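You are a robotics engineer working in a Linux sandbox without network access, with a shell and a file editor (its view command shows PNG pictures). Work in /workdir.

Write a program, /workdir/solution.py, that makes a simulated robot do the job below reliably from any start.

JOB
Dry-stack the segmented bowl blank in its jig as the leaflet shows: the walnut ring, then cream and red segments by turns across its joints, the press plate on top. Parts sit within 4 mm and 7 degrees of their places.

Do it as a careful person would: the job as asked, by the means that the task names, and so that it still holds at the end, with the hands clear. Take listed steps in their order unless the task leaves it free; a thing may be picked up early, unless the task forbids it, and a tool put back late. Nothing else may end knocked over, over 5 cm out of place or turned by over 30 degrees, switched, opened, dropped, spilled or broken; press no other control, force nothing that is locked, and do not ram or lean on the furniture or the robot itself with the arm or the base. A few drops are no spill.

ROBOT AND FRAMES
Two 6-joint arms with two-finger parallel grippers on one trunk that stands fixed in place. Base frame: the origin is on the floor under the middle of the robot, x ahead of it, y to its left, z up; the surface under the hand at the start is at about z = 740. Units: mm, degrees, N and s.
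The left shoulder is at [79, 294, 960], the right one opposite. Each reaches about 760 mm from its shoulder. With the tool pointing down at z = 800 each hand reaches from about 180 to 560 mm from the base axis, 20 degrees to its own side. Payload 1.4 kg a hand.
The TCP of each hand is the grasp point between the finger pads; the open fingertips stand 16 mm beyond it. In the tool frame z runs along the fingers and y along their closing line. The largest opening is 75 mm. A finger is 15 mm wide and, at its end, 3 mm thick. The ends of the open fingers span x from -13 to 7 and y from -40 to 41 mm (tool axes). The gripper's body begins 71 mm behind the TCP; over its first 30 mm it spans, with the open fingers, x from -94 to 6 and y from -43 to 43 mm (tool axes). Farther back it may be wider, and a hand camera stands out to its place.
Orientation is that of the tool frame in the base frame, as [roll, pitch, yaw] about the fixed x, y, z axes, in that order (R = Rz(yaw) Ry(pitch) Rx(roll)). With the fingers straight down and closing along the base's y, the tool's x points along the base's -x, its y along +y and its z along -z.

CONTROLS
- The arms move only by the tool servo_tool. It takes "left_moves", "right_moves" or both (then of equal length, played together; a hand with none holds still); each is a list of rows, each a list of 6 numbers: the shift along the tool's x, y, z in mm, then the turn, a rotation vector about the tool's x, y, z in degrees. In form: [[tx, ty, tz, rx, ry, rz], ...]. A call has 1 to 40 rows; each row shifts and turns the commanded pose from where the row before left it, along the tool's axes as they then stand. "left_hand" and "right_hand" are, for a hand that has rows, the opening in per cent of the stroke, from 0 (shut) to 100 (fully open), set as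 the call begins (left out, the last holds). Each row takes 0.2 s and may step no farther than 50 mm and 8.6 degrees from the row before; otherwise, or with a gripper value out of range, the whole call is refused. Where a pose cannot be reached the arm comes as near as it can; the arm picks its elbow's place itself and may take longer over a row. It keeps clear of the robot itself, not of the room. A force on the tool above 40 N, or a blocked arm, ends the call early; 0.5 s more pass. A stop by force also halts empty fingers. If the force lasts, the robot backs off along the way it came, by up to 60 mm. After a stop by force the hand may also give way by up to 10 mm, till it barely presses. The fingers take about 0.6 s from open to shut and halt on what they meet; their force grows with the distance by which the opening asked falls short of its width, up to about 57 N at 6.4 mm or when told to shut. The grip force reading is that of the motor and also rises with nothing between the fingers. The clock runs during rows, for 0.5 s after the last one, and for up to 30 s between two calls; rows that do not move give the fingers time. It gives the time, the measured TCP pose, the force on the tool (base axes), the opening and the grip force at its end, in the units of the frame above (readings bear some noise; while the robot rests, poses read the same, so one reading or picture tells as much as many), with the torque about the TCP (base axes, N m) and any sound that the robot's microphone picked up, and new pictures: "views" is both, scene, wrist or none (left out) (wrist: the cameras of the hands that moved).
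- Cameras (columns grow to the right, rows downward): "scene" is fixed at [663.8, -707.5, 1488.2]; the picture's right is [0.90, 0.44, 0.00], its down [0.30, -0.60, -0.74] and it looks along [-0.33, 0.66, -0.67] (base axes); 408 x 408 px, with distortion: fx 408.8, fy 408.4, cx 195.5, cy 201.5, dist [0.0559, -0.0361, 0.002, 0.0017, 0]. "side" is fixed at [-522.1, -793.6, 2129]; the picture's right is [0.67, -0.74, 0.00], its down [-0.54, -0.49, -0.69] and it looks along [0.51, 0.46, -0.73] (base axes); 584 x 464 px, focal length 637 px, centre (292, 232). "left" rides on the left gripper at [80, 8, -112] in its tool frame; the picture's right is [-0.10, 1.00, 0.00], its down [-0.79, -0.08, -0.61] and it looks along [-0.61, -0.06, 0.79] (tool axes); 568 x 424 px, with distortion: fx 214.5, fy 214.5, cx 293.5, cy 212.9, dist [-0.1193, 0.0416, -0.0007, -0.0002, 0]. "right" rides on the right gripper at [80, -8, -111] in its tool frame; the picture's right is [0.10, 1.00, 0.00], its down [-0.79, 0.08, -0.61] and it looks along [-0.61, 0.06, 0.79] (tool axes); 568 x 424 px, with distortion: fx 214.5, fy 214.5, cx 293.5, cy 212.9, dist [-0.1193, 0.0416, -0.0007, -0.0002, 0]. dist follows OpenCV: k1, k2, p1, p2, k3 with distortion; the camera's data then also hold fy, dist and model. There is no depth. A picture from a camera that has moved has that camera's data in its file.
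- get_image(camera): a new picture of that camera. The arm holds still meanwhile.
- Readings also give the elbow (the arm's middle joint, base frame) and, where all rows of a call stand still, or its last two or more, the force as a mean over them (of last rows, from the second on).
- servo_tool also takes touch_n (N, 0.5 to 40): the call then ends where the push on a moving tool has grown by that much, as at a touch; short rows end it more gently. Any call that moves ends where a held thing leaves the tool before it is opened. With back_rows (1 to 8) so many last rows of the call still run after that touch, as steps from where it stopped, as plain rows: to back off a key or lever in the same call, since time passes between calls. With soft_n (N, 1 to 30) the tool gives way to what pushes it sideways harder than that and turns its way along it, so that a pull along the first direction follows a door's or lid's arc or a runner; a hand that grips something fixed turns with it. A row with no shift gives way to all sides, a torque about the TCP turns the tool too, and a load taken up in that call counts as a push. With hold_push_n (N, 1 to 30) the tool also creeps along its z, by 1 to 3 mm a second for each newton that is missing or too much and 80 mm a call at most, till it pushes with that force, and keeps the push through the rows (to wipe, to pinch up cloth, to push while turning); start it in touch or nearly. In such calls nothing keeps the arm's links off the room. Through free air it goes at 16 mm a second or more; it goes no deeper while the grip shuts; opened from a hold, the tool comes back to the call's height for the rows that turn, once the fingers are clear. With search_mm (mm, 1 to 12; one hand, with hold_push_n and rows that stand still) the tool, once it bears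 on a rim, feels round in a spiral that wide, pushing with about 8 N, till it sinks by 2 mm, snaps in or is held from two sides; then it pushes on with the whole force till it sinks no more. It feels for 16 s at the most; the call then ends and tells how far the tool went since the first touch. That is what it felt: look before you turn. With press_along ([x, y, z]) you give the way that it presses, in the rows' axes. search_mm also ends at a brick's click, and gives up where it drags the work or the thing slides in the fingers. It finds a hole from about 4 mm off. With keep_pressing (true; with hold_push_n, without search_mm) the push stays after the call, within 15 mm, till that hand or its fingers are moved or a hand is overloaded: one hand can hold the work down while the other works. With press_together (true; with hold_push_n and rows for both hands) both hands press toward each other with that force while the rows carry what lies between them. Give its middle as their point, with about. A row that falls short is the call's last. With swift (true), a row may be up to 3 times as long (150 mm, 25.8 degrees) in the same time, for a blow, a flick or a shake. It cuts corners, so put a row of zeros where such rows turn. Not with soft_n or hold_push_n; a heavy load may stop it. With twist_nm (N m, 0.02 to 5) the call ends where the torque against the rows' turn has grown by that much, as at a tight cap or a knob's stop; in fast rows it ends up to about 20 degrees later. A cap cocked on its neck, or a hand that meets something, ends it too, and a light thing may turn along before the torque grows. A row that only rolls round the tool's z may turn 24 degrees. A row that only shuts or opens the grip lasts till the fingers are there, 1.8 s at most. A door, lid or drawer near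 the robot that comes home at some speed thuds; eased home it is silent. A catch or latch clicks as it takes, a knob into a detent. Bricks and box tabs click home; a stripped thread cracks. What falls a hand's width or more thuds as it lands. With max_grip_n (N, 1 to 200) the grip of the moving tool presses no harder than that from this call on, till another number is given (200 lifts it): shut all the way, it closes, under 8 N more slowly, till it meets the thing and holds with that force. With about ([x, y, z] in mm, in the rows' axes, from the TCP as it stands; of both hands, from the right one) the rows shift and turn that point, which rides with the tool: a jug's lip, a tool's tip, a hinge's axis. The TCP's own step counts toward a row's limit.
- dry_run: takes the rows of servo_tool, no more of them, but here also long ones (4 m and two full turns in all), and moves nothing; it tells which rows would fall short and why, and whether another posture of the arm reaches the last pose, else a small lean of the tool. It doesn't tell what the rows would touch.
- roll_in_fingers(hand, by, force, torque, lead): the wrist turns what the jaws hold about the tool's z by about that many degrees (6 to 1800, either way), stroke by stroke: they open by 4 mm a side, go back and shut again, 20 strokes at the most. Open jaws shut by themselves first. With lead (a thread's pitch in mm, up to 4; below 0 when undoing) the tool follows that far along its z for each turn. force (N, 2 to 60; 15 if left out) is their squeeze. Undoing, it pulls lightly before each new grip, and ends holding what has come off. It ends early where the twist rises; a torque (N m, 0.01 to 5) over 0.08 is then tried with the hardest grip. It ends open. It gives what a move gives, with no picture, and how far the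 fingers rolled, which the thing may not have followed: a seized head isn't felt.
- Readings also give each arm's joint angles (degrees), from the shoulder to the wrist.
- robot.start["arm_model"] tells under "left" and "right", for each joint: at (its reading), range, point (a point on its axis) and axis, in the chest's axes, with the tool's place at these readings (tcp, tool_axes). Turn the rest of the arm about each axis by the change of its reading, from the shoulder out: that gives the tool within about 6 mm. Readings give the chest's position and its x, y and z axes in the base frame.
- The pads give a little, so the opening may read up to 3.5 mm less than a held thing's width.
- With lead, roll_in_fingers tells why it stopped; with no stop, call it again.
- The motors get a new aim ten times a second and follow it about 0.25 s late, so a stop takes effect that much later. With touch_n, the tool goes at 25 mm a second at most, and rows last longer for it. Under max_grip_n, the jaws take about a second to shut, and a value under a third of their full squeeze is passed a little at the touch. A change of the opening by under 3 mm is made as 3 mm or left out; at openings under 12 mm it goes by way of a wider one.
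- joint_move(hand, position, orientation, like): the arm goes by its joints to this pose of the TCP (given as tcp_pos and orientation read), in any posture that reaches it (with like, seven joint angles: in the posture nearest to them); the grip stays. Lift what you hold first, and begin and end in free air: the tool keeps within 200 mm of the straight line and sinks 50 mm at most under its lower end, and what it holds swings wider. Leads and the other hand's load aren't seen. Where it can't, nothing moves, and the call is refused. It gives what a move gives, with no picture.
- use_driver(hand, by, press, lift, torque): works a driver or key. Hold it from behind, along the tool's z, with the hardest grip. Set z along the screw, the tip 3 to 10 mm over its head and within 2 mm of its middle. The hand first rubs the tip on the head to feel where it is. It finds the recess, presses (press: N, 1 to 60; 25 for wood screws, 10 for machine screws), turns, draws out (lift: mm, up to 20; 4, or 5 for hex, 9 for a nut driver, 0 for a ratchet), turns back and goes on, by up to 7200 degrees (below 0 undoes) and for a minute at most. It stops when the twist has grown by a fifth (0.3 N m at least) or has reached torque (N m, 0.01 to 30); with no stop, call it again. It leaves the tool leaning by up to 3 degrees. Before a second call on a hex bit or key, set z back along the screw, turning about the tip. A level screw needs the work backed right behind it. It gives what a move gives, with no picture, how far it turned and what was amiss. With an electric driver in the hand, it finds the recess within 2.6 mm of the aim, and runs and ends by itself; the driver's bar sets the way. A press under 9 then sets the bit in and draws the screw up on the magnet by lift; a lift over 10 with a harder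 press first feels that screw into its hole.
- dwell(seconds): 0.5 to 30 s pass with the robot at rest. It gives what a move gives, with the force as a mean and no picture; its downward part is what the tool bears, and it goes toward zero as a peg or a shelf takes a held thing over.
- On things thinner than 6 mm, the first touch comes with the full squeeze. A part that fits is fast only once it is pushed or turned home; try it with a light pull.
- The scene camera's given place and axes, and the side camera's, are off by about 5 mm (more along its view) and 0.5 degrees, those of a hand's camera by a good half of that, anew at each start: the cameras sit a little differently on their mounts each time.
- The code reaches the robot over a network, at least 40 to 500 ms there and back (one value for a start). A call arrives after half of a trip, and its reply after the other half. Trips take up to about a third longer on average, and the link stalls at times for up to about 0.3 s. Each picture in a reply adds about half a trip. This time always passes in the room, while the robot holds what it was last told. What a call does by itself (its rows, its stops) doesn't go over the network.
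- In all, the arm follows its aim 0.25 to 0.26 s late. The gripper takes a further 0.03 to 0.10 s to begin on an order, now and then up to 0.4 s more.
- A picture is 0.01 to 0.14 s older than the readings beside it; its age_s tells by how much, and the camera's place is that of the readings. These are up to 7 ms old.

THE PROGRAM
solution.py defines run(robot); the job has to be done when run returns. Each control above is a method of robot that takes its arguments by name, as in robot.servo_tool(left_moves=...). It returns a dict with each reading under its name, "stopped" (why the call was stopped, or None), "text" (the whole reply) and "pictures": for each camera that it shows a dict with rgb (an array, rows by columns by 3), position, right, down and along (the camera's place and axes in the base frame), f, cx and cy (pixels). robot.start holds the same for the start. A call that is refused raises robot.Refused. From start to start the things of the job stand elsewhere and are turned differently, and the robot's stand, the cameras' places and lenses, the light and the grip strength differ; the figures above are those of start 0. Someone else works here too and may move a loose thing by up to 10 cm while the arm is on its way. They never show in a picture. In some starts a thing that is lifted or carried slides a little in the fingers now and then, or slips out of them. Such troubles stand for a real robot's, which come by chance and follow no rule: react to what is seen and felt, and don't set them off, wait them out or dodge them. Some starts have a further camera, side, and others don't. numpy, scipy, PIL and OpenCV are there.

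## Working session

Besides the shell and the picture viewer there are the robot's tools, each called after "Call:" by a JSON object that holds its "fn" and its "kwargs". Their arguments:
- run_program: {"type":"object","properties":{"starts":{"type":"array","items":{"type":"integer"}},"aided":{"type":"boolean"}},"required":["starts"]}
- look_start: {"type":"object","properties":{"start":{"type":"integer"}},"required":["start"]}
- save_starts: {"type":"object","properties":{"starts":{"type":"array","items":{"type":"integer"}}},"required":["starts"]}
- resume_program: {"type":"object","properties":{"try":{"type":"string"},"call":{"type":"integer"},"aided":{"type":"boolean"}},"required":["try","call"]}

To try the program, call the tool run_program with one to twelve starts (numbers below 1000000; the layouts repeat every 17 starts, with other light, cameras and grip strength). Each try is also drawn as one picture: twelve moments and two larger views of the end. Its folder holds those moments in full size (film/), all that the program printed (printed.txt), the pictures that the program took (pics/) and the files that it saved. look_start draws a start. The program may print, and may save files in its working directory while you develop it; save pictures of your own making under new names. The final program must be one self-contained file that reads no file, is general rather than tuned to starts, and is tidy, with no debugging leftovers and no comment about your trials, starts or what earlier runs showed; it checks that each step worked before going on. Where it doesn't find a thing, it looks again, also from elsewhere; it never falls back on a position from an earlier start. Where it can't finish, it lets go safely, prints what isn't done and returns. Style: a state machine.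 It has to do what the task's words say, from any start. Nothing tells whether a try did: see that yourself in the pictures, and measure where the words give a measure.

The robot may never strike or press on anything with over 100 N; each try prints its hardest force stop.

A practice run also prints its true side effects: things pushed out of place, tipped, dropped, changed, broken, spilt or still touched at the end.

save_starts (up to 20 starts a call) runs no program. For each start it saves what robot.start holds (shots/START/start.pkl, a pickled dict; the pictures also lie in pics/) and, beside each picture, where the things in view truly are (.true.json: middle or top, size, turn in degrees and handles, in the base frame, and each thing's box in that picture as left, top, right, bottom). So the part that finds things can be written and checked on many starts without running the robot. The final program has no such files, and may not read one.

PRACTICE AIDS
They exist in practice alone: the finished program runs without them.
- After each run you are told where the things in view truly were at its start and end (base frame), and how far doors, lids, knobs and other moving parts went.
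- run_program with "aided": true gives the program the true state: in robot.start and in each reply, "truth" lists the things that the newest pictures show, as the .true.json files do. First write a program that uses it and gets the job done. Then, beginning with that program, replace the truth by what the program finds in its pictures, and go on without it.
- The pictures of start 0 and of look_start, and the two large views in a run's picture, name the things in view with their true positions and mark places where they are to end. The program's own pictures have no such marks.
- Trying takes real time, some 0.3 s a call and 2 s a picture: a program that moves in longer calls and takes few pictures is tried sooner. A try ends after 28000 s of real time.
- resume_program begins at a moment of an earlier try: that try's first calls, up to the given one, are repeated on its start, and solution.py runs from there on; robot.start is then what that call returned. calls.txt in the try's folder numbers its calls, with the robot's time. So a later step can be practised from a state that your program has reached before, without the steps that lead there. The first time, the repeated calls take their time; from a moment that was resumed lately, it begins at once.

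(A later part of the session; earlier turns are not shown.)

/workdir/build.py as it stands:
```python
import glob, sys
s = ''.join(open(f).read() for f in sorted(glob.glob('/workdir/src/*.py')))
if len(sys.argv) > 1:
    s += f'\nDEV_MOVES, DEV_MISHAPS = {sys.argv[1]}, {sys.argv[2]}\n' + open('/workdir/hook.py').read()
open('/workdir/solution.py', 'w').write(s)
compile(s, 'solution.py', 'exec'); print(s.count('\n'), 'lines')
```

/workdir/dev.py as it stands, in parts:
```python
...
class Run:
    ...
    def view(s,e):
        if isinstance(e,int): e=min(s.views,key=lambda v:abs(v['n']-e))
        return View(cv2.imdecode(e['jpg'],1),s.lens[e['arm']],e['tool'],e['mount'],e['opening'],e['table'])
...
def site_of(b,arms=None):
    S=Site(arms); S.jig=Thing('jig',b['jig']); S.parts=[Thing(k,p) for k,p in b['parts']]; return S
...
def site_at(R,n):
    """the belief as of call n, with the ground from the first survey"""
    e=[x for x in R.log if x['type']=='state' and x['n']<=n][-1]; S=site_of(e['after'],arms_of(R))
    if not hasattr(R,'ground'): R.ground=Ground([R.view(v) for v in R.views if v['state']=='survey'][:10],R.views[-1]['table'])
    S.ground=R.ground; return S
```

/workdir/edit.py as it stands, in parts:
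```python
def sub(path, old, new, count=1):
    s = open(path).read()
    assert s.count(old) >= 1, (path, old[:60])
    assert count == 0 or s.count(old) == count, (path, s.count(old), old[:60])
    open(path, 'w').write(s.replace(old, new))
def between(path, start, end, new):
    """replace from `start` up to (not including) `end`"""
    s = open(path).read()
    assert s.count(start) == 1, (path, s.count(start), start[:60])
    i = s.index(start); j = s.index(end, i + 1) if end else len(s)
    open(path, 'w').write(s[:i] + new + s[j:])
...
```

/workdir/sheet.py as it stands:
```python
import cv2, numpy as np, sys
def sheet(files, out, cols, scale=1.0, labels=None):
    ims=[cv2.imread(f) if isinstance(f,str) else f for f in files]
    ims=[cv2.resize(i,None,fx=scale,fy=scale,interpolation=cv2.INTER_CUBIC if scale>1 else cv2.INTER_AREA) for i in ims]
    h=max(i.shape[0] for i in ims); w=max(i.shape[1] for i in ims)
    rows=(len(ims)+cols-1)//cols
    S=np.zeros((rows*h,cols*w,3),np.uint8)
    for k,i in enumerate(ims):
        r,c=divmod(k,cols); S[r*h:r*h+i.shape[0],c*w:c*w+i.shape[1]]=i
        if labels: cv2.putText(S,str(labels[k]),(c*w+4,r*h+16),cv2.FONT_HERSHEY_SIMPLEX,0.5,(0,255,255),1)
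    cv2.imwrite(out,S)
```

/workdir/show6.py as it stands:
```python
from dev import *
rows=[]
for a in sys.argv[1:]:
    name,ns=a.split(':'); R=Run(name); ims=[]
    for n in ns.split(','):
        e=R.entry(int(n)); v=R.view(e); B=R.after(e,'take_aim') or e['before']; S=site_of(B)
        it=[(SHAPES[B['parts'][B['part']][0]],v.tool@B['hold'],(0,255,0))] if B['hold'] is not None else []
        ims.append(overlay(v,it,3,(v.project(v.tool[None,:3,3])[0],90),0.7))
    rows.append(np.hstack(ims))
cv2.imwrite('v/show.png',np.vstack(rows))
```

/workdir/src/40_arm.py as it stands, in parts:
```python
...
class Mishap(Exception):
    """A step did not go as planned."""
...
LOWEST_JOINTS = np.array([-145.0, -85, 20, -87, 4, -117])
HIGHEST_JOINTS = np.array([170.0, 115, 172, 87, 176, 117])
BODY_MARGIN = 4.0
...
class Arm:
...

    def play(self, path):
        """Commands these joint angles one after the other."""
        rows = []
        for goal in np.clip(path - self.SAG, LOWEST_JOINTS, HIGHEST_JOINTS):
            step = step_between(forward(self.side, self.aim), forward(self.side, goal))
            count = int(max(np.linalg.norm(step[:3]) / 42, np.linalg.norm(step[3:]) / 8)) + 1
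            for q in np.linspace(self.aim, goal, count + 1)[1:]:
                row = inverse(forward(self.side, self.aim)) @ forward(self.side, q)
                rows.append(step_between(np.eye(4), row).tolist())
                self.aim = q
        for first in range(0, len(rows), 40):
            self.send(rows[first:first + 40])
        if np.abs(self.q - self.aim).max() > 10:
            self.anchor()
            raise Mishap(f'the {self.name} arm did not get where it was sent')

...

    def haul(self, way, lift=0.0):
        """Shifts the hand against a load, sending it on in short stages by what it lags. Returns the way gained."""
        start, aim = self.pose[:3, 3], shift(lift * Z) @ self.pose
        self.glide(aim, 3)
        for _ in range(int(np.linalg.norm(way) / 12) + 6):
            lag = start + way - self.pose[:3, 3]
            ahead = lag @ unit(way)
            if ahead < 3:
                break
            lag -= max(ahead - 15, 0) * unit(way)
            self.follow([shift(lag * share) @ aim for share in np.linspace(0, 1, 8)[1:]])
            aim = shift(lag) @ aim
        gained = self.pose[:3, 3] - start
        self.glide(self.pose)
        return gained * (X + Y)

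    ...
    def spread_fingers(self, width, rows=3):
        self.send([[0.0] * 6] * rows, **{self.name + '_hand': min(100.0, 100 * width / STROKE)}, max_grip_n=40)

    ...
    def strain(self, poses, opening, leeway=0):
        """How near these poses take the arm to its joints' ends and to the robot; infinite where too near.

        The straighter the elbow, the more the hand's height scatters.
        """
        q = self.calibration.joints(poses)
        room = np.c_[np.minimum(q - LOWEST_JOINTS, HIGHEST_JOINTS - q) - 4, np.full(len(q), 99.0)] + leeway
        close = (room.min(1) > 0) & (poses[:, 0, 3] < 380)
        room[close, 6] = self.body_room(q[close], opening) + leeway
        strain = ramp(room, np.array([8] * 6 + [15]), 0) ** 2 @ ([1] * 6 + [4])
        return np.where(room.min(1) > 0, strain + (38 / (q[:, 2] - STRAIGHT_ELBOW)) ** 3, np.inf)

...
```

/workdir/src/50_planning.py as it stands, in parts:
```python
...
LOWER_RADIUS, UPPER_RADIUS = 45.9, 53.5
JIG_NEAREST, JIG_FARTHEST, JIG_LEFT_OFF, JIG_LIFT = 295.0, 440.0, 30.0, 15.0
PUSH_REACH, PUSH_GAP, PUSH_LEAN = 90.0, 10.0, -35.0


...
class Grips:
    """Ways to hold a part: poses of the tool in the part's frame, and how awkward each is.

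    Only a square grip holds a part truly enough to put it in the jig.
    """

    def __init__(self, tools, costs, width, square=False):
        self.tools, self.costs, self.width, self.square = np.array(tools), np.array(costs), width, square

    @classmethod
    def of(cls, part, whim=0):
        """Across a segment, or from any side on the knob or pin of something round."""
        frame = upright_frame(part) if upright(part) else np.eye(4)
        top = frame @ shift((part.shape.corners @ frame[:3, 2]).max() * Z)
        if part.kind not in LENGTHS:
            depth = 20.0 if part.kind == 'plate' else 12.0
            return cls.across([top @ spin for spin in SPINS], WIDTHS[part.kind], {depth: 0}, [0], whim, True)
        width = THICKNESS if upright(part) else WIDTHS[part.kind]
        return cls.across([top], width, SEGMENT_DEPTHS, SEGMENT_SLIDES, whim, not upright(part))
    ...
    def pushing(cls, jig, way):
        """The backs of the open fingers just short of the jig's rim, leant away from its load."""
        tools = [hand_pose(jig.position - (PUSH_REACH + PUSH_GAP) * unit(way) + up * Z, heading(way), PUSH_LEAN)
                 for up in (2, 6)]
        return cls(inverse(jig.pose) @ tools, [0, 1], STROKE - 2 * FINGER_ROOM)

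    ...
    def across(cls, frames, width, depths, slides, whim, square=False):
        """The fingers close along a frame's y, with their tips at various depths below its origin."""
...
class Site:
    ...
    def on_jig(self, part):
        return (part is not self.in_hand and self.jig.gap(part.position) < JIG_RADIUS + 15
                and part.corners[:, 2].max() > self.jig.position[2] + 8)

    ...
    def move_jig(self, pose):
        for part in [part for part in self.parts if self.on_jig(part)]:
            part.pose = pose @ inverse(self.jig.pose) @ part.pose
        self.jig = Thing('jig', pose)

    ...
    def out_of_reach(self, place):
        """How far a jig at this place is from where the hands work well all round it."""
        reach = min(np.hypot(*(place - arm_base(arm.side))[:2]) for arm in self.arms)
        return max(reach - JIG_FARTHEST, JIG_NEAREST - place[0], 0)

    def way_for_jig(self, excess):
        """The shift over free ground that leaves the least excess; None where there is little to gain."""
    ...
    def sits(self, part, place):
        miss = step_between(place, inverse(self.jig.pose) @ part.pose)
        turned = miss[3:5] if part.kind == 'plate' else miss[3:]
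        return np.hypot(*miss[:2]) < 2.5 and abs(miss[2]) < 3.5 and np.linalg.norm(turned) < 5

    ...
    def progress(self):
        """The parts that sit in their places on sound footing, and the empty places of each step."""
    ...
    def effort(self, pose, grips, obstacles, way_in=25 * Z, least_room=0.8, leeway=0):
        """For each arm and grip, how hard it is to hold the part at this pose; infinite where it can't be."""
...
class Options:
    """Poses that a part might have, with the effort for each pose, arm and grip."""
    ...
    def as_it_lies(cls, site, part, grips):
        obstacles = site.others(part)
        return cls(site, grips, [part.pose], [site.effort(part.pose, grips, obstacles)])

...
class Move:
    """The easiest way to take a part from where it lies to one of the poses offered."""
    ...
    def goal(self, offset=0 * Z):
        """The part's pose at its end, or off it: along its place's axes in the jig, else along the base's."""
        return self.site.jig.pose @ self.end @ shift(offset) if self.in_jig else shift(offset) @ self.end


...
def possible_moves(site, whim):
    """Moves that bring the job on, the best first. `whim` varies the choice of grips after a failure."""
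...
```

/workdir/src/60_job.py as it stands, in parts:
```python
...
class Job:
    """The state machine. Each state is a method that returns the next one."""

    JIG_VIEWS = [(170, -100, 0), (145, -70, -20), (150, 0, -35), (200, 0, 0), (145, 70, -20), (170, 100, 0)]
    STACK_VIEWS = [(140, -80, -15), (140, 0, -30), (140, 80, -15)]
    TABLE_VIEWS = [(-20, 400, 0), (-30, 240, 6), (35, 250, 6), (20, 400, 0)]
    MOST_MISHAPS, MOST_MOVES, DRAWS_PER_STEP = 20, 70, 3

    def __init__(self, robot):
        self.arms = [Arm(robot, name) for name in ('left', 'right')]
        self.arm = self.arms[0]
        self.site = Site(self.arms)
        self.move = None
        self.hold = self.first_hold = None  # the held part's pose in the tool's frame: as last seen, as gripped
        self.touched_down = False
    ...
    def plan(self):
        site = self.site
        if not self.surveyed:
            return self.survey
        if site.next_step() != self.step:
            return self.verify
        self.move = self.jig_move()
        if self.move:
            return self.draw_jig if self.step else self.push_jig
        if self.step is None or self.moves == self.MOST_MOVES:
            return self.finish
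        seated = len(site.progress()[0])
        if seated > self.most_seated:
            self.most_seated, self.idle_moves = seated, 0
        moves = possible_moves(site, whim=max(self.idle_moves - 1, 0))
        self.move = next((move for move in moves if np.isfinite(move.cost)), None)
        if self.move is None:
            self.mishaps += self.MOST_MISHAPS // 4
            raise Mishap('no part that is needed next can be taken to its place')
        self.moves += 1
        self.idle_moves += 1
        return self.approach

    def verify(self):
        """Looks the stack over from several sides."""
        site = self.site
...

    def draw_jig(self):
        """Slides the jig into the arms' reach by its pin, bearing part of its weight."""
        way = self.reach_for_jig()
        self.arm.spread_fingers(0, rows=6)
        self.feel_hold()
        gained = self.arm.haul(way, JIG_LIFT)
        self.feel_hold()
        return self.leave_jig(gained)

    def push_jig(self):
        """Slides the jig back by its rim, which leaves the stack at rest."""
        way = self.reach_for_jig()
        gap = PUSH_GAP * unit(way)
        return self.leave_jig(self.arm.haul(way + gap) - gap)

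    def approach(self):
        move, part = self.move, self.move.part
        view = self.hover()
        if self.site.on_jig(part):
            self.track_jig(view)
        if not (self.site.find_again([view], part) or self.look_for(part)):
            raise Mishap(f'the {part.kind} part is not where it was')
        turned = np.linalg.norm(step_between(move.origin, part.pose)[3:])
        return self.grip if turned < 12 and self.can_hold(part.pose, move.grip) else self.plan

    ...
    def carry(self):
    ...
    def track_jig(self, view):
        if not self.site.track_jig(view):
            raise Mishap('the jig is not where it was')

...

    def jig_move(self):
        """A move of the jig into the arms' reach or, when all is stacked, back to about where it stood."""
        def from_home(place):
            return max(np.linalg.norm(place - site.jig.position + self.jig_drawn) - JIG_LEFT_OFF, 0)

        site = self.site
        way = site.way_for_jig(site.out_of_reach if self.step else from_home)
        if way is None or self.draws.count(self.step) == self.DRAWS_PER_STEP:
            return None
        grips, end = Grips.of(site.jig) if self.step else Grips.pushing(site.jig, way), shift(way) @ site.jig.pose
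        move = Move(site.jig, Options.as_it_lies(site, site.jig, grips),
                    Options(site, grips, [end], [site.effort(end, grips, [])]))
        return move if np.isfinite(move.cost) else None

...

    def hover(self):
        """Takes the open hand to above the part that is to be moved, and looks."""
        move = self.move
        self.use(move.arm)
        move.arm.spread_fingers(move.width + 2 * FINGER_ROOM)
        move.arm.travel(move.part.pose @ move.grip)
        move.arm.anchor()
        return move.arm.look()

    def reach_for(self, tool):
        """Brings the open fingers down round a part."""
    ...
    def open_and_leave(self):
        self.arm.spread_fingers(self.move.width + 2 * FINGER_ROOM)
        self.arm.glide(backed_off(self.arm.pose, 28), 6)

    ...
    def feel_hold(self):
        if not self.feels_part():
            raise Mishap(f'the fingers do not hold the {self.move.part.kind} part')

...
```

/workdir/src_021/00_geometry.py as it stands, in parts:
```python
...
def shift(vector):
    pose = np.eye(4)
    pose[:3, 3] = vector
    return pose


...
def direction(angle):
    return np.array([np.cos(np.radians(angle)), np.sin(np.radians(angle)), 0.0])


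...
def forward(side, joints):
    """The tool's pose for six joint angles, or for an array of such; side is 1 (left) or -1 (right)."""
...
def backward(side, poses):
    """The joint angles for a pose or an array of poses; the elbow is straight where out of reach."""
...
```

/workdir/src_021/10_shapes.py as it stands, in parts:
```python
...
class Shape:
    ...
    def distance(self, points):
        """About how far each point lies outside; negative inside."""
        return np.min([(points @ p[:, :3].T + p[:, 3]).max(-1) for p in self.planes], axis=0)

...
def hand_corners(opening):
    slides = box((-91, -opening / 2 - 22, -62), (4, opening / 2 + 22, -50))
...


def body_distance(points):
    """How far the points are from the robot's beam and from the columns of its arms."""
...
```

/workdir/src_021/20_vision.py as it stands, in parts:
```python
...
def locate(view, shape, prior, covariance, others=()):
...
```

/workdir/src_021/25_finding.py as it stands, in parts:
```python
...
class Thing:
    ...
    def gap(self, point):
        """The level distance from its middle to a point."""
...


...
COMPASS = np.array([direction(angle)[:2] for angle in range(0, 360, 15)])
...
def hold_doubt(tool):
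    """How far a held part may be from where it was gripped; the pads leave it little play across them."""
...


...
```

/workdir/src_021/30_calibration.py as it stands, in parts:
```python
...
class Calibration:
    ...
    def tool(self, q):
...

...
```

```bash
cd /workdir && python show6.py 024_start47:395,399,402 && cat > ask0.py <<'E'
from dev import *
# the in-hand fit's support over all take_aim views
for name in sys.argv[1:]:
    R=Run(name); out=[]
    for e in R.views:
        B=e['before']
        if B['hold'] is None or e['state'] not in('carry','fit_segment','fit_plate'): continue
        S=site_of(B); part=S.parts[B['part']]; v=R.view(e)
        others=[o for o in S.parts if o is not part and o.gap(v.tool[:3,3])<80]
        fit=locate(v,part.shape,v.tool@B.get('first_hold',B['hold']),hold_doubt(v.tool),others)
        out.append((fit.support,fit.count,e['n'],part.kind))
    out.sort(); print(name,len(out),[(round(s,2),c,n,k[0]) for s,c,n,k in out[:5]])
E
python ask0.py 024_start{47,50,44,21}
```

```text
024_start47 73 [(np.float64(0.49), 16, 402, 'c'), (np.float64(0.8), 15, 639, 'r'), (np.float64(0.86), 14, 637, 'r'), (np.float64(0.86), 13, 725, 'c'), (np.float64(0.87), 9, 361, 'w')]
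024_start50 70 [(np.float64(0.86), 14, 817, 'r'), (np.float64(0.86), 19, 568, 'c'), (np.float64(0.86), 14, 165, 'w'), (np.float64(0.88), 19, 566, 'c'), (np.float64(0.9), 11, 367, 'w')]
024_start44 67 [(0.0, 7, 442, 'w'), (np.float64(0.75), 15, 745, 'r'), (np.float64(0.82), 20, 640, 'r'), (np.float64(0.87), 15, 742, 'r'), (np.float64(0.9), 10, 232, 'w')]
024_start21 67 [(np.float64(0.65), 17, 135, 'w'), (np.float64(0.68), 16, 705, 'r'), (np.float64(0.78), 14, 702, 'r'), (np.float64(0.79), 16, 647, 'r'), (np.float64(0.8), 10, 299, 'w')]
```

View /workdir/v/show.png

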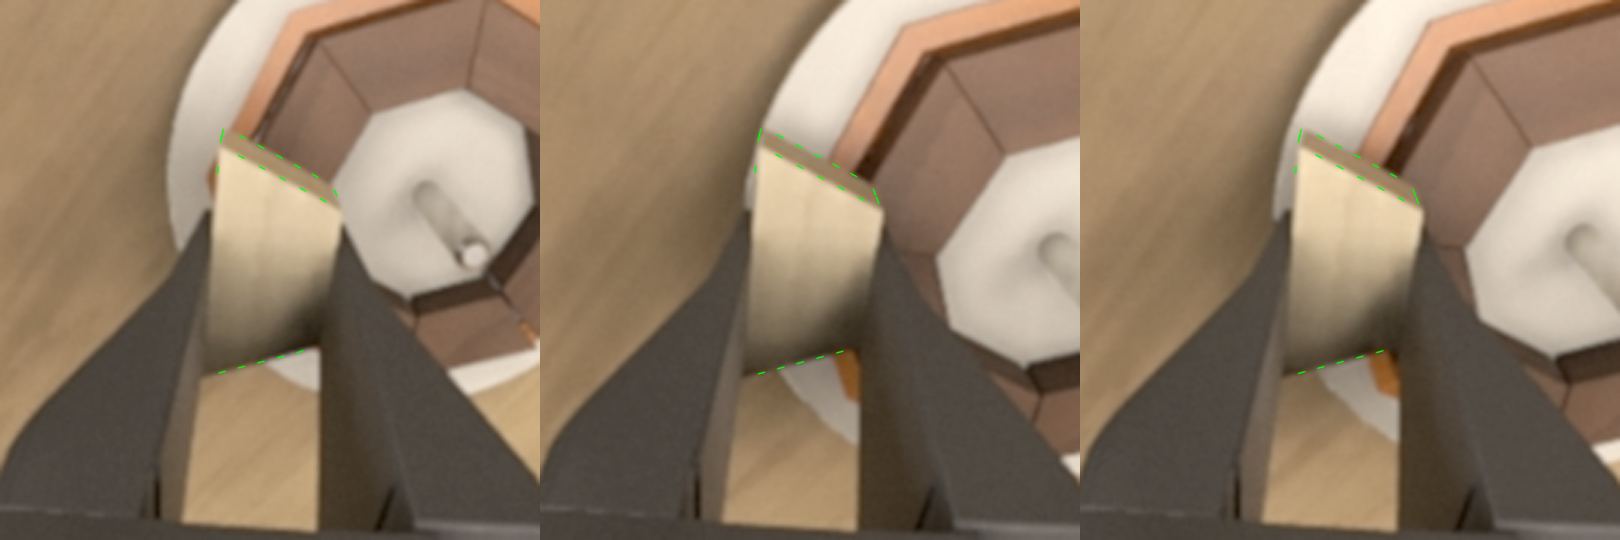

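```bash
cd /workdir && cp -r src src_024 && cat hook.py | head -80 && python - <<'E'
from edit import *
between(P,"    @classmethod\n    def pushing(","    @classmethod\n    def across(","")
sub(P,"JIG_NEAREST, JIG_FARTHEST, JIG_LEFT_OFF, JIG_LIFT = 295.0, 440.0, 30.0, 15.0\nPUSH_REACH, PUSH_GAP, PUSH_LEAN = 90.0, 10.0, -35.0\n",
"JIG_NEAREST, JIG_FARTHEST, JIG_LEEWAY, JIG_LIFT = 295.0, 440.0, 42.0, 15.0\n")
E
sed -n '/def out_of_reach/,/def sits/p' src/50_planning.py; cat edit.py
```

```text
# ======================= development only
import pickle, time as _time
np.set_printoptions(precision=1, suppress=True, linewidth=200)
LOG = []
KIND = {'walnut segment': 'walnut', 'maple segment': 'cream', 'padauk segment': 'red', 'ring jig': 'jig'}
class Recorder:
    def __init__(s, robot):
        s.robot, s.start, s.Refused, s.n, s.truth, s.t, s.state = robot, robot.start, robot.Refused, 0, None, 0, ''
    def __getattr__(s, name):
        def call(**kw):
            s.n += 1
            r = getattr(s.robot, name)(**kw)
            s.t = r.get('time_s', s.t)
            if name == 'get_image':
                s.truth = r.get('truth'); s.rgb = r['pictures'][kw['camera']]['rgb']
            else:
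                LOG.append(dict(type='call', n=s.n, name=name, state=s.state, kw=kw, r={k: v for k, v in r.items() if k not in ('pictures', 'truth')}))
            return r
        return call
def _truth_of(rec, kind, pos):
    c = [t for t in rec.truth or [] if KIND.get(t['name']) == kind]
    return min(c, key=lambda t: np.linalg.norm(t['centre'] - pos)) if c else None
def _belief(job):
    return dict(jig=job.site.jig and job.site.jig.pose.copy(), parts=[(p.kind, p.pose.copy()) for p in job.site.parts], hold=job.hold,
                part=job.site.parts.index(job.move.part) if job.move and job.move.part in job.site.parts else None,
                goal=job.move and job.move.goal(), first=job.first_hold)
def _worst(job):
    S = job.site; out = []
    for p in S.parts:
        if S.on_jig(p):
            m = min((step_between(pl, inverse(S.jig.pose) @ p.pose) for pl in STEPS[p.kind]), key=lambda m: np.linalg.norm(m[:3]))
            out.append([np.hypot(*m[:2]), abs(m[2]), np.hypot(*m[3:5]), abs(m[5]) * (p.kind != 'plate')])
    return np.max(out, 0) if out else None
def run(robot):
    rec = Recorder(robot); job = Job(rec)
    look = Arm.look
    def logged_look(arm):
        v = look(arm)
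        LOG.append(dict(type='view', n=rec.n, state=rec.state, arm=arm.name, q=arm.q, opening=arm.opening, truth=rec.truth, tool=v.tool, mount=arm.calibration.mount,
                        table=arm.table, jpg=cv2.imencode('.png', rec.rgb)[1], before=_belief(job)))
        return v
    Arm.look = logged_look
    def wrap(name):
        f = getattr(job, name)
        def state():
            rec.state = name; m0 = job.move
            try: return f()
            finally:
                LOG.append(dict(type='state', name=name, n=rec.n, t=rec.t, after=_belief(job)))
                m = job.move; s = ''
                if name == 'plan' and m and m is not m0:
                    s = f"{m.part.kind} {m.part.position} tilt {m.part.tilt:.0f} {m.arm.name} cost {m.cost:.1f} lean {angle_between(m.grip[:3,2],-Z):.0f} -> {'jig' if m.in_jig else 'spot'} {m.end[:3,3]}"
                if name == 'survey': s = f"{[(k, sum(p.kind == k for p in job.site.parts)) for k in STEPS]} merit {min([p.merit for p in job.site.parts] or [0]):.2f}"
                if name == 'verify': s = f"{job.step} worst {_worst(job)}"
                if name == 'inspect' and m.in_jig: s = f"miss {step_between(np.eye(4), inverse(job.site.jig.pose @ m.end) @ m.part.pose)[[0,1,2,5]]}"
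                if name in ('draw_jig', 'push_jig'): s = f'{m.origin[:2,3]} -> {m.end[:2,3]} at {job.site.jig.position}'
                if s or name not in ('approach', 'grip', 'carry', 'release', 'fit_segment', 'plan', 'inspect'): print(f'[{rec.n} {rec.t:.0f}s {_time.process_time():.0f}c] {name} {s}', flush=True)
        state.__name__ = name
        setattr(job, name, state)
    for name in ('calibrate survey plan approach grip carry fit_segment fit_plate set_aside release inspect recover draw_jig push_jig verify finish').split():
        if hasattr(job, name): wrap(name)
    for name in ('take_aim', 'track_jig', 'look_at_jig', 'touch_down', 'look_for'):
        def wrap2(name, f):
            def g(*a):
                try: return f(*a)
                finally:
                    LOG.append(dict(type=name, n=rec.n, after=_belief(job)))
                    if name == 'look_for': print(f'   [{rec.n}] look_for {a[0].kind} {a[0].position} {a[0] in job.site.parts}', flush=True)
            setattr(job, name, g)
        wrap2(name, getattr(job, name))
    gauge = Site.gauge
    def logged_gauge(site, views, part):
        p = part.pose; gauge(site, views, part)
        if part.pose is not p: print(f'   [{rec.n}] gauged {part.kind} {(inverse(site.jig.pose) @ p)[:3, 3]} by {(inverse(p) @ part.pose)[1, 3]:.1f}', flush=True)
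    Site.gauge = logged_gauge
    job.MOST_MOVES = DEV_MOVES or job.MOST_MOVES; job.MOST_MISHAPS = DEV_MISHAPS or job.MOST_MISHAPS
    try: job.run()
    except Exception:
    def out_of_reach(self, place):
        """How far a jig at this place is from where the hands work well all round it."""
        reach = min(np.hypot(*(place - arm_base(arm.side))[:2]) for arm in self.arms)
        return max(reach - JIG_FARTHEST, JIG_NEAREST - place[0], 0)

    def way_for_jig(self, excess):
        """The shift over free ground that leaves the least excess; None where there is little to gain."""
        def free(way):
            rim = here + way + (JIG_RADIUS + 2) * np.c_[COMPASS, 0 * COMPASS[:, 0]]
            return (np.ptp(self.ground.distance(rim)) < 1
                    and all(part.gap(here + way) > JIG_RADIUS + part.shape.radius for part in loose))

        here, loose = self.jig.position, [part for part in self.parts if not self.on_jig(part)]
        ways = [way for angle in range(0, 360, 10)
                for way in itertools.takewhile(free, np.outer(range(15, 141, 5), direction(angle)))
                if excess(here + way) < excess(here) - 10]
        return min(ways, key=lambda way: excess(here + way) + 0.3 * np.linalg.norm(way), default=None)

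    def sits(self, part, place):
def sub(path, old, new, count=1):
    s = open(path).read()
    assert s.count(old) >= 1, (path, old[:60])
    assert count == 0 or s.count(old) == count, (path, s.count(old), old[:60])
    open(path, 'w').write(s.replace(old, new))
def between(path, start, end, new):
    """replace from `start` up to (not including) `end`"""
    s = open(path).read()
    assert s.count(start) == 1, (path, s.count(start), start[:60])
    i = s.index(start); j = s.index(end, i + 1) if end else len(s)
    open(path, 'w').write(s[:i] + new + s[j:])
V,F,C,A,P,J=['/workdir/src/'+f for f in('20_vision.py','25_finding.py','30_calibration.py','40_arm.py','50_planning.py','60_job.py')]
```

```bash
cd /workdir && python - <<'E'
from edit import *
between(P,"    def way_for_jig(self, excess):","    def sits(",'''    def way_for_jig(self, drawn, leeway):
        """The shift over free ground that brings the jig best into reach; None where there is little to gain.

        Added to what it has been drawn, the shift stays within the leeway if that brings the jig near enough.
        """
        def free(way):
            rim = here + way + (JIG_RADIUS + 2) * np.c_[COMPASS, 0 * COMPASS[:, 0]]
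            return (np.ptp(self.ground.distance(rim)) < 1
                    and all(part.gap(here + way) > JIG_RADIUS + part.shape.radius for part in loose))

        here, loose = self.jig.position, [part for part in self.parts if not self.on_jig(part)]
        ways = [0 * Z] + [way for angle in range(0, 360, 10)
                          for way in itertools.takewhile(free, np.outer(range(16, 142, 5), direction(angle)))]
        modest = [way for way in ways if np.linalg.norm(drawn + way) <= max(leeway, np.linalg.norm(drawn))
                  and self.out_of_reach(here + way) < JIG_NEAR_ENOUGH]
        way = min(modest or ways, key=lambda way: self.out_of_reach(here + way) + 0.3 * np.linalg.norm(way))
        return way if self.out_of_reach(here + way) < self.out_of_reach(here) - 10 else None

''')
sub(P,"JIG_NEAREST, JIG_FARTHEST, JIG_LEEWAY, JIG_LIFT = 295.0, 440.0, 42.0, 15.0\n",
"JIG_NEAREST, JIG_FARTHEST, JIG_NEAR_ENOUGH = 295.0, 440.0, 46.0\nJIG_LEEWAY, JIG_LIFT = 42.0, 15.0\n")
sub(J,"""        self.move = self.jig_move()
        if self.move:
            return self.draw_jig if self.step else self.push_jig
        if self.step is None or self.moves == self.MOST_MOVES:
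            return self.finish
        seated = len(site.progress()[0])
        if seated > self.most_seated:
            self.most_seated, self.idle_moves = seated, 0
        moves = possible_moves(site, whim=max(self.idle_moves - 1, 0))
        self.move = next((move for move in moves if np.isfinite(move.cost)), None)
        if self.move is None:
            self.mishaps += self.MOST_MISHAPS // 4
            raise Mishap('no part that is needed next can be taken to its place')
        self.moves += 1
        self.idle_moves += 1
        return self.approach
""","""        if self.step is None or self.moves == self.MOST_MOVES:
            return self.finish
        seated = len(site.progress()[0])
        if seated > self.most_seated:
            self.most_seated, self.idle_moves = seated, 0
        self.move = self.jig_move()
        if self.move:
            return self.draw_jig
        moves = possible_moves(site, whim=max(self.idle_moves - 1, 0))
        self.move = next((move for move in moves if np.isfinite(move.cost)), None)
        self.moves += 1
        self.idle_moves += 1
        if self.move is None:
            raise Mishap('no part that is needed next can be taken to its place')
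        return self.approach
""")
between(J,"    def draw_jig(self):","    def approach(self):",'''    def draw_jig(self):
        """Slides the jig into the arms' reach by its pin, bearing part of its weight."""
        site, move = self.site, self.move
        self.draws.append(self.step)
        self.track_jig(self.hover())
        if site.jig.gap(move.origin[:3, 3]) > 10:
            raise Mishap('the jig has been moved')
        self.reach_for(site.jig.pose @ move.grip)
        self.arm.spread_fingers(0, rows=6)
        self.feel_hold()
        gained = self.arm.haul((move.goal() - site.jig.pose)[:3, 3] * (X + Y), JIG_LIFT)
        site.move_jig(shift(gained) @ site.jig.pose)
        self.jig_drawn += gained
        self.open_and_leave()
        return self.verify

''')
between(J,"    def jig_move(self):","    def hover(self):",'''    def jig_move(self):
        """A move of the jig into the arms' reach: by no more than its leeway, unless the job is stuck."""
        site = self.site
        way = site.way_for_jig(self.jig_drawn, JIG_LEEWAY if self.idle_moves < self.PATIENCE else np.inf)
        if way is None or self.draws.count(self.step) == self.DRAWS_PER_STEP:
            return None
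        grips, end = Grips.of(site.jig), shift(way) @ site.jig.pose
        move = Move(site.jig, Options.as_it_lies(site, site.jig, grips),
                    Options(site, grips, [end], [site.effort(end, grips, [])]))
        return move if np.isfinite(move.cost) else None

''')
sub(J,"MOST_MISHAPS, MOST_MOVES, DRAWS_PER_STEP = 20, 70, 3","MOST_MISHAPS, MOST_MOVES, DRAWS_PER_STEP, PATIENCE = 20, 70, 3, 4")
sub(A,'def haul(self, way, lift=0.0):','def haul(self, way, lift):')
sub(A,"""        for goal in np.clip(path - self.SAG, LOWEST_JOINTS, HIGHEST_JOINTS):
""","""        for goal in map(self.allowed, path - self.SAG):
""")
sub(A,'''    def play(self, path):''','''    def allowed(self, q):
        """The joint angles, kept within their ends and so that the hand stays off the robot."""
        pose = forward(self.side, q)
        lacking = BODY_MARGIN - body_distance(carry(pose, hand_corners(self.opening))).min()
        return np.clip(backward(self.side, shift(lacking * X) @ pose) if lacking > 0 else q,
                       LOWEST_JOINTS, HIGHEST_JOINTS)

    def play(self, path):''')
sub(A,"np.array([8] * 6 + [15]), 0) ** 2 @ ([1] * 6 + [4])","np.array([8] * 6 + [12]), 0) ** 2 @ ([1] * 6 + [8])")
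E
python build.py 45 10 && python -c "
from dev import *
R=Run('024_start13'); S=site_at(R,52); print(S.jig.position, S.out_of_reach(S.jig.position)); t=time.time(); w=S.way_for_jig(0*Z,42); print(w,time.time()-t)
R=Run('024_start47'); S=site_at(R,53); print(S.jig.position, S.out_of_reach(S.jig.position)); t=time.time(); w=S.way_for_jig(0*Z,42); print(w,time.time()-t)
S.move_jig(shift(w*1.05)@S.jig.pose); print(S.way_for_jig(w*1.05,42),S.way_for_jig(w*1.05,np.inf))
"
```

```text
2203 lines
[504.66  30.54 765.41] 79.92904407169613
[-35.51  20.5    0.  ] 0.027776718139648438
[503.41  30.72 766.04] 78.76803530530572
[-35.51  20.5    0.  ] 0.07921552658081055
None [-31.18  18.     0.  ]
```

Call:
{"fn": "run_program", "kwargs": {"starts": [30,47,64,81,67,20,37,61], "aided": true}}

```text
start 30: the program ran to its end; ended at 2003 s after 919 calls; force stops 0; side effects: none; picture: runs/025_start30/film.png
truly, at the start (base frame, mm): ring jig middle [504.0, 32.0, 779.0], turned -78.0 degrees; walnut segment middle [347.0, 233.0, 758.0], turned -48.0 degrees; walnut segment middle [377.0, 375.0, 758.0], turned -96.0 degrees; walnut segment middle [374.0, 440.0, 758.0], turned -95.0 degrees; walnut segment middle [415.0, 229.0, 758.0], turned 36.0 degrees; walnut segment middle [422.0, 343.0, 758.0], turned -94.0 degrees; walnut segment middle [435.0, 423.0, 758.0], turned 83.0 degrees; walnut segment middle [475.0, 245.0, 758.0], turned -93.0 degrees; walnut segment middle [547.0, 212.0, 758.0], turned -69.0 degrees; maple segment middle [369.0, -232.0, 758.0], turned -63.0 degrees; padauk segment middle [354.0, -309.0, 758.0], turned 158.0 degrees; maple segment middle [459.0, -206.0, 758.0], turned -84.0 degrees; padauk segment middle [469.0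, -279.0, 758.0], turned -131.0 degrees; maple segment middle [523.0, -206.0, 758.0], turned -96.0 degrees; padauk segment middle [465.0, -413.0, 749.0], turned -68.0 degrees; maple segment middle [587.0, -206.0, 758.0], turned -95.0 degrees
truly, at the end (base frame, mm): ring jig middle [475.0, 50.0, 779.0], turned -79.0 degrees; walnut segment middle [437.0, 76.0, 775.0], turned -123.0 degrees; walnut segment middle [500.0, 90.0, 775.0], turned 147.0 degrees; walnut segment middle [521.0, 60.0, 775.0], turned 102.0 degrees; walnut segment middle [449.0, 12.0, 775.0], turned -34.0 degrees; walnut segment middle [429.0, 42.0, 775.0], turned -79.0 degrees; walnut segment middle [466.0, 96.0, 775.0], turned -168.0 degrees; walnut segment middle [514.0, 26.0, 775.0], turned 57.0 degrees; walnut segment middle [483.0, 5.0, 775.0], turned 12.0 degrees; maple segment middle [506.0, 6.0, 793.0], turned 34.0 degrees; padauk segment middle [484.0, 103.0, 793.0], turned 170.0 degrees; maple segment middle [517.0, 81.0, 793.0], turned 124.0 degrees; padauk segment middle [423.0, 60.0, 793.0], turned -101.0 degrees; maple segment middle [444.0, 95.0, 793.0], turned -145.0 degrees; padauk segment middle [466.0, -2.0, 793.0], turned -12.0 degrees; maple segment middle [430.0, 20.0, 793.0], turned -56.0 degrees

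start 47: the program ran to its end; ended at 2161 s after 1009 calls; force stops 0; side effects: none; picture: runs/025_start47/film.png
truly, at the start (base frame, mm): ring jig middle [504.0, 32.0, 779.0], turned -78.0 degrees; walnut segment middle [347.0, 233.0, 758.0], turned -48.0 degrees; walnut segment middle [377.0, 375.0, 758.0], turned -96.0 degrees; walnut segment middle [374.0, 440.0, 758.0], turned -95.0 degrees; walnut segment middle [415.0, 229.0, 758.0], turned 36.0 degrees; walnut segment middle [422.0, 343.0, 758.0], turned -94.0 degrees; walnut segment middle [435.0, 423.0, 758.0], turned 83.0 degrees; walnut segment middle [475.0, 245.0, 758.0], turned -93.0 degrees; walnut segment middle [547.0, 212.0, 758.0], turned -69.0 degrees; maple segment middle [369.0, -232.0, 758.0], turned -63.0 degrees; padauk segment middle [354.0, -309.0, 758.0], turned 158.0 degrees; maple segment middle [459.0, -206.0, 758.0], turned -84.0 degrees; padauk segment middle [469.0, -279.0, 758.0], turned -131.0 degrees; maple segment middle [523.0, -206.0, 758.0], turned -96.0 degrees; padauk segment middle [465.0, -413.0, 749.0], turned -68.0 degrees; maple segment middle [587.0, -206.0, 758.0], turned -95.0 degrees
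truly, at the end (base frame, mm): ring jig middle [474.0, 49.0, 779.0], turned -77.0 degrees; walnut segment middle [435.0, 74.0, 775.0], turned -123.0 degrees; walnut segment middle [498.0, 89.0, 775.0], turned 148.0 degrees; walnut segment middle [519.0, 60.0, 775.0], turned 103.0 degrees; walnut segment middle [448.0, 11.0, 775.0], turned -33.0 degrees; walnut segment middle [429.0, 40.0, 775.0], turned -78.0 degrees; walnut segment middle [464.0, 94.0, 775.0], turned -167.0 degrees; walnut segment middle [513.0, 24.0, 775.0], turned 59.0 degrees; walnut segment middle [483.0, 4.0, 775.0], turned 14.0 degrees; maple segment middle [506.0, 5.0, 793.0], turned 34.0 degrees; padauk segment middle [421.0, 58.0, 793.0], turned -99.0 degrees; maple segment middle [442.0, 92.0, 793.0], turned -143.0 degrees; padauk segment middle [527.0, 41.0, 793.0], turned 80.0 degrees; maple segment middle [430.0, 19.0, 793.0], turned -54.0 degrees; padauk segment middle [465.0, -4.0, 793.0], turned -11.0 degrees; maple segment middle [518.0, 82.0, 793.0], turned 126.0 degrees

start 64: the program ran to its end; ended at 2572 s after 1128 calls; force stops 0; side effects: none; picture: runs/025_start64/film.png
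truly, at the start (base frame, mm): ring jig middle [504.0, 32.0, 779.0], turned -78.0 degrees; walnut segment middle [347.0, 233.0, 758.0], turned -48.0 degrees; walnut segment middle [377.0, 375.0, 758.0], turned -96.0 degrees; walnut segment middle [374.0, 440.0, 758.0], turned -95.0 degrees; walnut segment middle [415.0, 229.0, 758.0], turned 36.0 degrees; walnut segment middle [422.0, 343.0, 758.0], turned -94.0 degrees; walnut segment middle [435.0, 423.0, 758.0], turned 83.0 degrees; walnut segment middle [475.0, 245.0, 758.0], turned -93.0 degrees; walnut segment middle [547.0, 212.0, 758.0], turned -69.0 degrees; maple segment middle [369.0, -232.0, 758.0], turned -63.0 degrees; padauk segment middle [354.0, -309.0, 758.0], turned 158.0 degrees; maple segment middle [459.0, -206.0, 758.0], turned -84.0 degrees; padauk segment middle [469.0, -279.0, 758.0], turned -131.0 degrees; maple segment middle [523.0, -206.0, 758.0], turned -96.0 degrees; padauk segment middle [465.0, -413.0, 749.0], turned -68.0 degrees; maple segment middle [587.0, -206.0, 758.0], turned -95.0 degrees
truly, at the end (base frame, mm): ring jig middle [453.0, 88.0, 779.0], turned -66.0 degrees; walnut segment middle [410.0, 69.0, 775.0], turned -66.0 degrees; walnut segment middle [433.0, 130.0, 775.0], turned -155.0 degrees; walnut segment middle [495.0, 108.0, 775.0], turned 115.0 degrees; walnut segment middle [496.0, 73.0, 775.0], turned 70.0 degrees; walnut segment middle [468.0, 131.0, 775.0], turned 160.0 degrees; walnut segment middle [435.0, 45.0, 775.0], turned -21.0 degrees; walnut segment middle [410.0, 104.0, 775.0], turned -111.0 degrees; walnut segment middle [470.0, 48.0, 775.0], turned 25.0 degrees; maple segment middle [492.0, 51.0, 793.0], turned 46.0 degrees; padauk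 segment middle [452.0, 141.0, 793.0], turned -177.0 degrees; maple segment middle [416.0, 124.0, 793.0], turned -132.0 degrees; padauk segment middle [401.0, 85.0, 793.0], turned -88.0 degrees; maple segment middle [489.0, 128.0, 793.0], turned 137.0 degrees; padauk segment middle [455.0, 35.0, 793.0], turned 1.0 degrees; maple segment middle [417.0, 49.0, 793.0], turned -43.0 degrees

start 81: the program ran to its end; ended at 2264 s after 1027 calls; force stops 0; side effects: none; picture: runs/025_start81/film.png
truly, at the start (base frame, mm): ring jig middle [504.0, 32.0, 779.0], turned -78.0 degrees; walnut segment middle [347.0, 233.0, 758.0], turned -48.0 degrees; walnut segment middle [377.0, 375.0, 758.0], turned -96.0 degrees; walnut segment middle [374.0, 440.0, 758.0], turned -95.0 degrees; walnut segment middle [415.0, 229.0, 758.0], turned 36.0 degrees; walnut segment middle [422.0, 343.0, 758.0], turned -94.0 degrees; walnut segment middle [435.0, 423.0, 758.0], turned 83.0 degrees; walnut segment middle [475.0, 245.0, 758.0], turned -93.0 degrees; walnut segment middle [547.0, 212.0, 758.0], turned -69.0 degrees; maple segment middle [369.0, -232.0, 758.0], turned -63.0 degrees; padauk segment middle [354.0, -309.0, 758.0], turned 158.0 degrees; maple segment middle [459.0, -206.0, 758.0], turned -84.0 degrees; padauk segment middle [469.0, -279.0, 758.0], turned -131.0 degrees; maple segment middle [523.0, -206.0, 758.0], turned -96.0 degrees; padauk segment middle [465.0, -413.0, 749.0], turned -68.0 degrees; maple segment middle [587.0, -206.0, 758.0], turned -95.0 degrees
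truly, at the end (base frame, mm): ring jig middle [425.0, -55.0, 779.0], turned -78.0 degrees; walnut segment middle [399.0, -92.0, 775.0], turned -33.0 degrees; walnut segment middle [386.0, -29.0, 775.0], turned -123.0 degrees; walnut segment middle [450.0, -16.0, 775.0], turned 148.0 degrees; walnut segment middle [471.0, -45.0, 775.0], turned 102.0 degrees; walnut segment middle [434.0, -99.0, 775.0], turned 11.0 degrees; walnut segment middle [415.0, -10.0, 775.0], turned -168.0 degrees; walnut segment middle [380.0, -63.0, 775.0], turned -78.0 degrees; maple segment middle [394.0, -10.0, 793.0], turned -145.0 degrees; padauk segment middle [373.0, -44.0, 793.0], turned -99.0 degrees; maple segment middle [469.0, -24.0, 793.0], turned 125.0 degrees; padauk segment middle [434.0, -2.0, 793.0], turned 169.0 degrees; maple segment middle [456.0, -100.0, 793.0], turned 34.0 degrees; padauk segment middle [416.0, -107.0, 793.0], turned -11.0 degrees; maple segment middle [381.0, -85.0, 793.0], turned -56.0 degrees; padauk segment middle [478.0, -64.0, 793.0], turned 79.0 degrees

start 67: the program ran to its end; ended at 1679 s after 876 calls; force stops 0; side effects: none; picture: runs/025_start67/film.png
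truly, at the start (base frame, mm): ring jig middle [480.0, 22.0, 779.0], turned -90.0 degrees; walnut segment middle [369.0, 217.0, 758.0], turned -90.0 degrees; walnut segment middle [371.0, 307.0, 758.0], turned -96.0 degrees; walnut segment middle [361.0, 430.0, 758.0], turned 149.0 degrees; walnut segment middle [437.0, 195.0, 758.0], turned 66.0 degrees; walnut segment middle [431.0, 306.0, 758.0], turned -88.0 degrees; walnut segment middle [432.0, 396.0, 758.0], turned -94.0 degrees; walnut segment middle [494.0, 215.0, 758.0], turned -87.0 degrees; walnut segment middle [589.0, 184.0, 758.0], turned 13.0 degrees; maple segment middle [398.0, -217.0, 758.0], turned 22.0 degrees; padauk segment middle [395.0, -318.0, 758.0], turned 110.0 degrees; maple segment middle [456.0, -188.0, 758.0], turned -80.0 degrees; padauk segment middle [479.0, -306.0, 758.0], turned -81.0 degrees; maple segment middle [520.0, -183.0, 758.0], turned -92.0 degrees; padauk segment middle [580.0, -355.0, 753.0], turned -172.0 degrees; maple segment middle [589.0, -152.0, 758.0], turned 91.0 degrees
truly, at the end (base frame, mm): ring jig middle [448.0, 43.0, 779.0], turned -81.0 degrees; walnut segment middle [441.0, 89.0, 775.0], turned -171.0 degrees; walnut segment middle [421.0, 8.0, 775.0], turned -37.0 degrees; walnut segment middle [486.0, 18.0, 775.0], turned 54.0 degrees; walnut segment middle [475.0, 81.0, 775.0], turned 145.0 degrees; walnut segment middle [403.0, 37.0, 775.0], turned -82.0 degrees; walnut segment middle [493.0, 52.0, 775.0], turned 99.0 degrees; walnut segment middle [411.0, 71.0, 775.0], turned -127.0 degrees; walnut segment middle [456.0, -3.0, 775.0], turned 9.0 degrees; maple segment middle [477.0, -3.0, 793.0], turned 31.0 degrees; padauk segment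 middle [435.0, -9.0, 793.0], turned -13.0 degrees; maple segment middle [495.0, 72.0, 793.0], turned 121.0 degrees; padauk segment middle [396.0, 57.0, 793.0], turned -104.0 degrees; maple segment middle [402.0, 16.0, 793.0], turned -59.0 degrees; padauk segment middle [462.0, 95.0, 793.0], turned 167.0 degrees; maple segment middle [421.0, 89.0, 793.0], turned -148.0 degrees

start 20: the program ran to its end; ended at 1732 s after 865 calls; force stops 0; side effects: none; picture: runs/025_start20/film.png
truly, at the start (base frame, mm): ring jig middle [342.0, 136.0, 779.0], turned 27.0 degrees; walnut segment middle [203.0, 318.0, 758.0], turned -55.0 degrees; walnut segment middle [236.0, 452.0, 758.0], turned 67.0 degrees; walnut segment middle [223.0, 552.0, 758.0], turned 37.0 degrees; walnut segment middle [291.0, 341.0, 758.0], turned -97.0 degrees; walnut segment middle [295.0, 431.0, 758.0], turned -90.0 degrees; walnut segment middle [316.0, 553.0, 758.0], turned 37.0 degrees; walnut segment middle [356.0, 338.0, 758.0], turned -89.0 degrees; walnut segment middle [415.0, 362.0, 758.0], turned 12.0 degrees; maple segment middle [243.0, -24.0, 758.0], turned 149.0 degrees; padauk segment middle [230.0, -168.0, 758.0], turned 55.0 degrees; maple segment middle [309.0, -56.0, 758.0], turned -84.0 degrees; padauk segment middle [361.0, -266.0, 749.0], turned 19.0 degrees; maple segment middle [373.0, -56.0, 758.0], turned -96.0 degrees; padauk segment middle [378.0, -199.0, 758.0], turned -135.0 degrees; maple segment middle [463.0, -100.0, 758.0], turned -17.0 degrees
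truly, at the end (base frame, mm): ring jig middle [342.0, 136.0, 779.0], turned 27.0 degrees; walnut segment middle [327.0, 92.0, 775.0], turned -18.0 degrees; walnut segment middle [355.0, 180.0, 775.0], turned 163.0 degrees; walnut segment middle [298.0, 151.0, 775.0], turned -107.0 degrees; walnut segment middle [362.0, 94.0, 775.0], turned 26.0 degrees; walnut segment middle [386.0, 121.0, 775.0], turned 72.0 degrees; maple segment middle [338.0, 190.0, 793.0], turned -175.0 degrees; maple segment middle [395.0, 140.0, 793.0], turned 95.0 degrees; padauk segment middle [301.0, 170.0, 793.0], turned -131.0 degrees; maple segment middle [288.0, 131.0, 793.0], turned -86.0 degrees; padauk segment middle [383.0, 102.0, 793.0], turned 50.0 degrees; maple segment middle [348.0, 82.0, 793.0], turned 5.0 degrees; padauk segment middle [307.0, 94.0, 793.0], turned -41.0 degrees; press plate middle [342.0, 136.0, 822.0], turned 49.0 degrees; walnut segments board middle [345.0, 434.0, 744.0], turned -93.0 degrees; top segments board middle [340.0, -108.0, 744.0], turned -90.0 degrees

start 37: the program ran to its end; ended at 1514 s after 788 calls; force stops 0; side effects: none; picture: runs/025_start37/film.png
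truly, at the start (base frame, mm): ring jig middle [342.0, 136.0, 779.0], turned 27.0 degrees; walnut segment middle [203.0, 318.0, 758.0], turned -55.0 degrees; walnut segment middle [236.0, 452.0, 758.0], turned 67.0 degrees; walnut segment middle [223.0, 552.0, 758.0], turned 37.0 degrees; walnut segment middle [291.0, 341.0, 758.0], turned -97.0 degrees; walnut segment middle [295.0, 431.0, 758.0], turned -90.0 degrees; walnut segment middle [315.0, 553.0, 758.0], turned 37.0 degrees; walnut segment middle [355.0, 338.0, 758.0], turned -89.0 degrees; walnut segment middle [415.0, 362.0, 758.0], turned 12.0 degrees; maple segment middle [243.0, -24.0, 758.0], turned 149.0 degrees; padauk segment middle [230.0, -168.0, 758.0], turned 55.0 degrees; maple segment middle [309.0, -56.0, 758.0], turned -84.0 degrees; padauk segment middle [361.0, -266.0, 749.0], turned 19.0 degrees; maple segment middle [373.0, -56.0, 758.0], turned -96.0 degrees; padauk segment middle [378.0, -199.0, 758.0], turned -135.0 degrees; maple segment middle [463.0, -100.0, 758.0], turned -17.0 degrees
truly, at the end (base frame, mm): ring jig middle [342.0, 136.0, 779.0], turned 27.0 degrees; walnut segment middle [383.0, 158.0, 775.0], turned 117.0 degrees; walnut segment middle [300.0, 115.0, 775.0], turned -63.0 degrees; walnut segment middle [327.0, 92.0, 775.0], turned -18.0 degrees; walnut segment middle [321.0, 177.0, 775.0], turned -152.0 degrees; walnut segment middle [355.0, 180.0, 775.0], turned 162.0 degrees; walnut segment middle [386.0, 121.0, 775.0], turned 72.0 degrees; walnut segment middle [298.0, 151.0, 775.0], turned -108.0 degrees; walnut segment middle [363.0, 95.0, 775.0], turned 27.0 degrees; maple segment middle [338.0, 190.0, 793.0], turned -174.0 degrees; padauk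 segment middle [376.0, 177.0, 793.0], turned 140.0 degrees; maple segment middle [395.0, 140.0, 793.0], turned 94.0 degrees; padauk segment middle [307.0, 95.0, 793.0], turned -41.0 degrees; maple segment middle [289.0, 132.0, 793.0], turned -85.0 degrees; padauk segment middle [383.0, 101.0, 793.0], turned 49.0 degrees; maple segment middle [345.0, 83.0, 793.0], turned 4.0 degrees

start 61: the program ran to its end; ended at 1872 s after 905 calls; force stops 0; side effects: none; picture: runs/025_start61/film.png
truly, at the start (base frame, mm): ring jig middle [452.0, 3.0, 779.0], turned 104.0 degrees; walnut segment middle [299.0, 167.0, 754.0], turned -162.0 degrees; walnut segment middle [352.0, 300.0, 758.0], turned 55.0 degrees; walnut segment middle [312.0, 404.0, 758.0], turned -83.0 degrees; walnut segment middle [388.0, 230.0, 758.0], turned -89.0 degrees; walnut segment middle [402.0, 334.0, 758.0], turned -78.0 degrees; walnut segment middle [375.0, 461.0, 758.0], turned 157.0 degrees; walnut segment middle [452.0, 236.0, 758.0], turned -81.0 degrees; walnut segment middle [557.0, 215.0, 758.0], turned -105.0 degrees; maple segment middle [325.0, -221.0, 758.0], turned -156.0 degrees; padauk segment middle [317.0, -384.0, 753.0], turned 171.0 degrees; maple segment middle [409.0, -206.0, 758.0], turned -84.0 degrees; padauk segment middle [409.0, -310.0, 758.0], turned -90.0 degrees; maple segment middle [473.0, -206.0, 758.0], turned -96.0 degrees; padauk segment middle [441.0, -412.0, 749.0], turned 74.0 degrees; maple segment middle [554.0, -246.0, 758.0], turned -69.0 degrees
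truly, at the end (base frame, mm): ring jig middle [427.0, 24.0, 779.0], turned 110.0 degrees; walnut segment middle [469.0, 6.0, 775.0], turned 65.0 degrees; walnut segment middle [407.0, -17.0, 775.0], turned -26.0 degrees; walnut segment middle [446.0, 67.0, 775.0], turned 156.0 degrees; walnut segment middle [411.0, 68.0, 775.0], turned -160.0 degrees; walnut segment middle [385.0, 45.0, 775.0], turned -115.0 degrees; walnut segment middle [470.0, 42.0, 775.0], turned 110.0 degrees; walnut segment middle [443.0, -19.0, 775.0], turned 20.0 degrees; walnut segment middle [384.0, 10.0, 775.0], turned -70.0 degrees; maple segment middle [392.0, 64.0, 793.0], turned -137.0 degrees; padauk segment middle [375.0, 27.0, 793.0], turned -90.0 degrees; maple segment middle [465.0, -15.0, 793.0], turned 42.0 degrees; padauk segment middle [430.0, 79.0, 793.0], turned 179.0 degrees; maple segment middle [466.0, 60.0, 793.0], turned 133.0 degrees; padauk segment middle [428.0, -30.0, 793.0], turned -3.0 degrees; maple segment middle [389.0, -13.0, 793.0], turned -47.0 degrees
```

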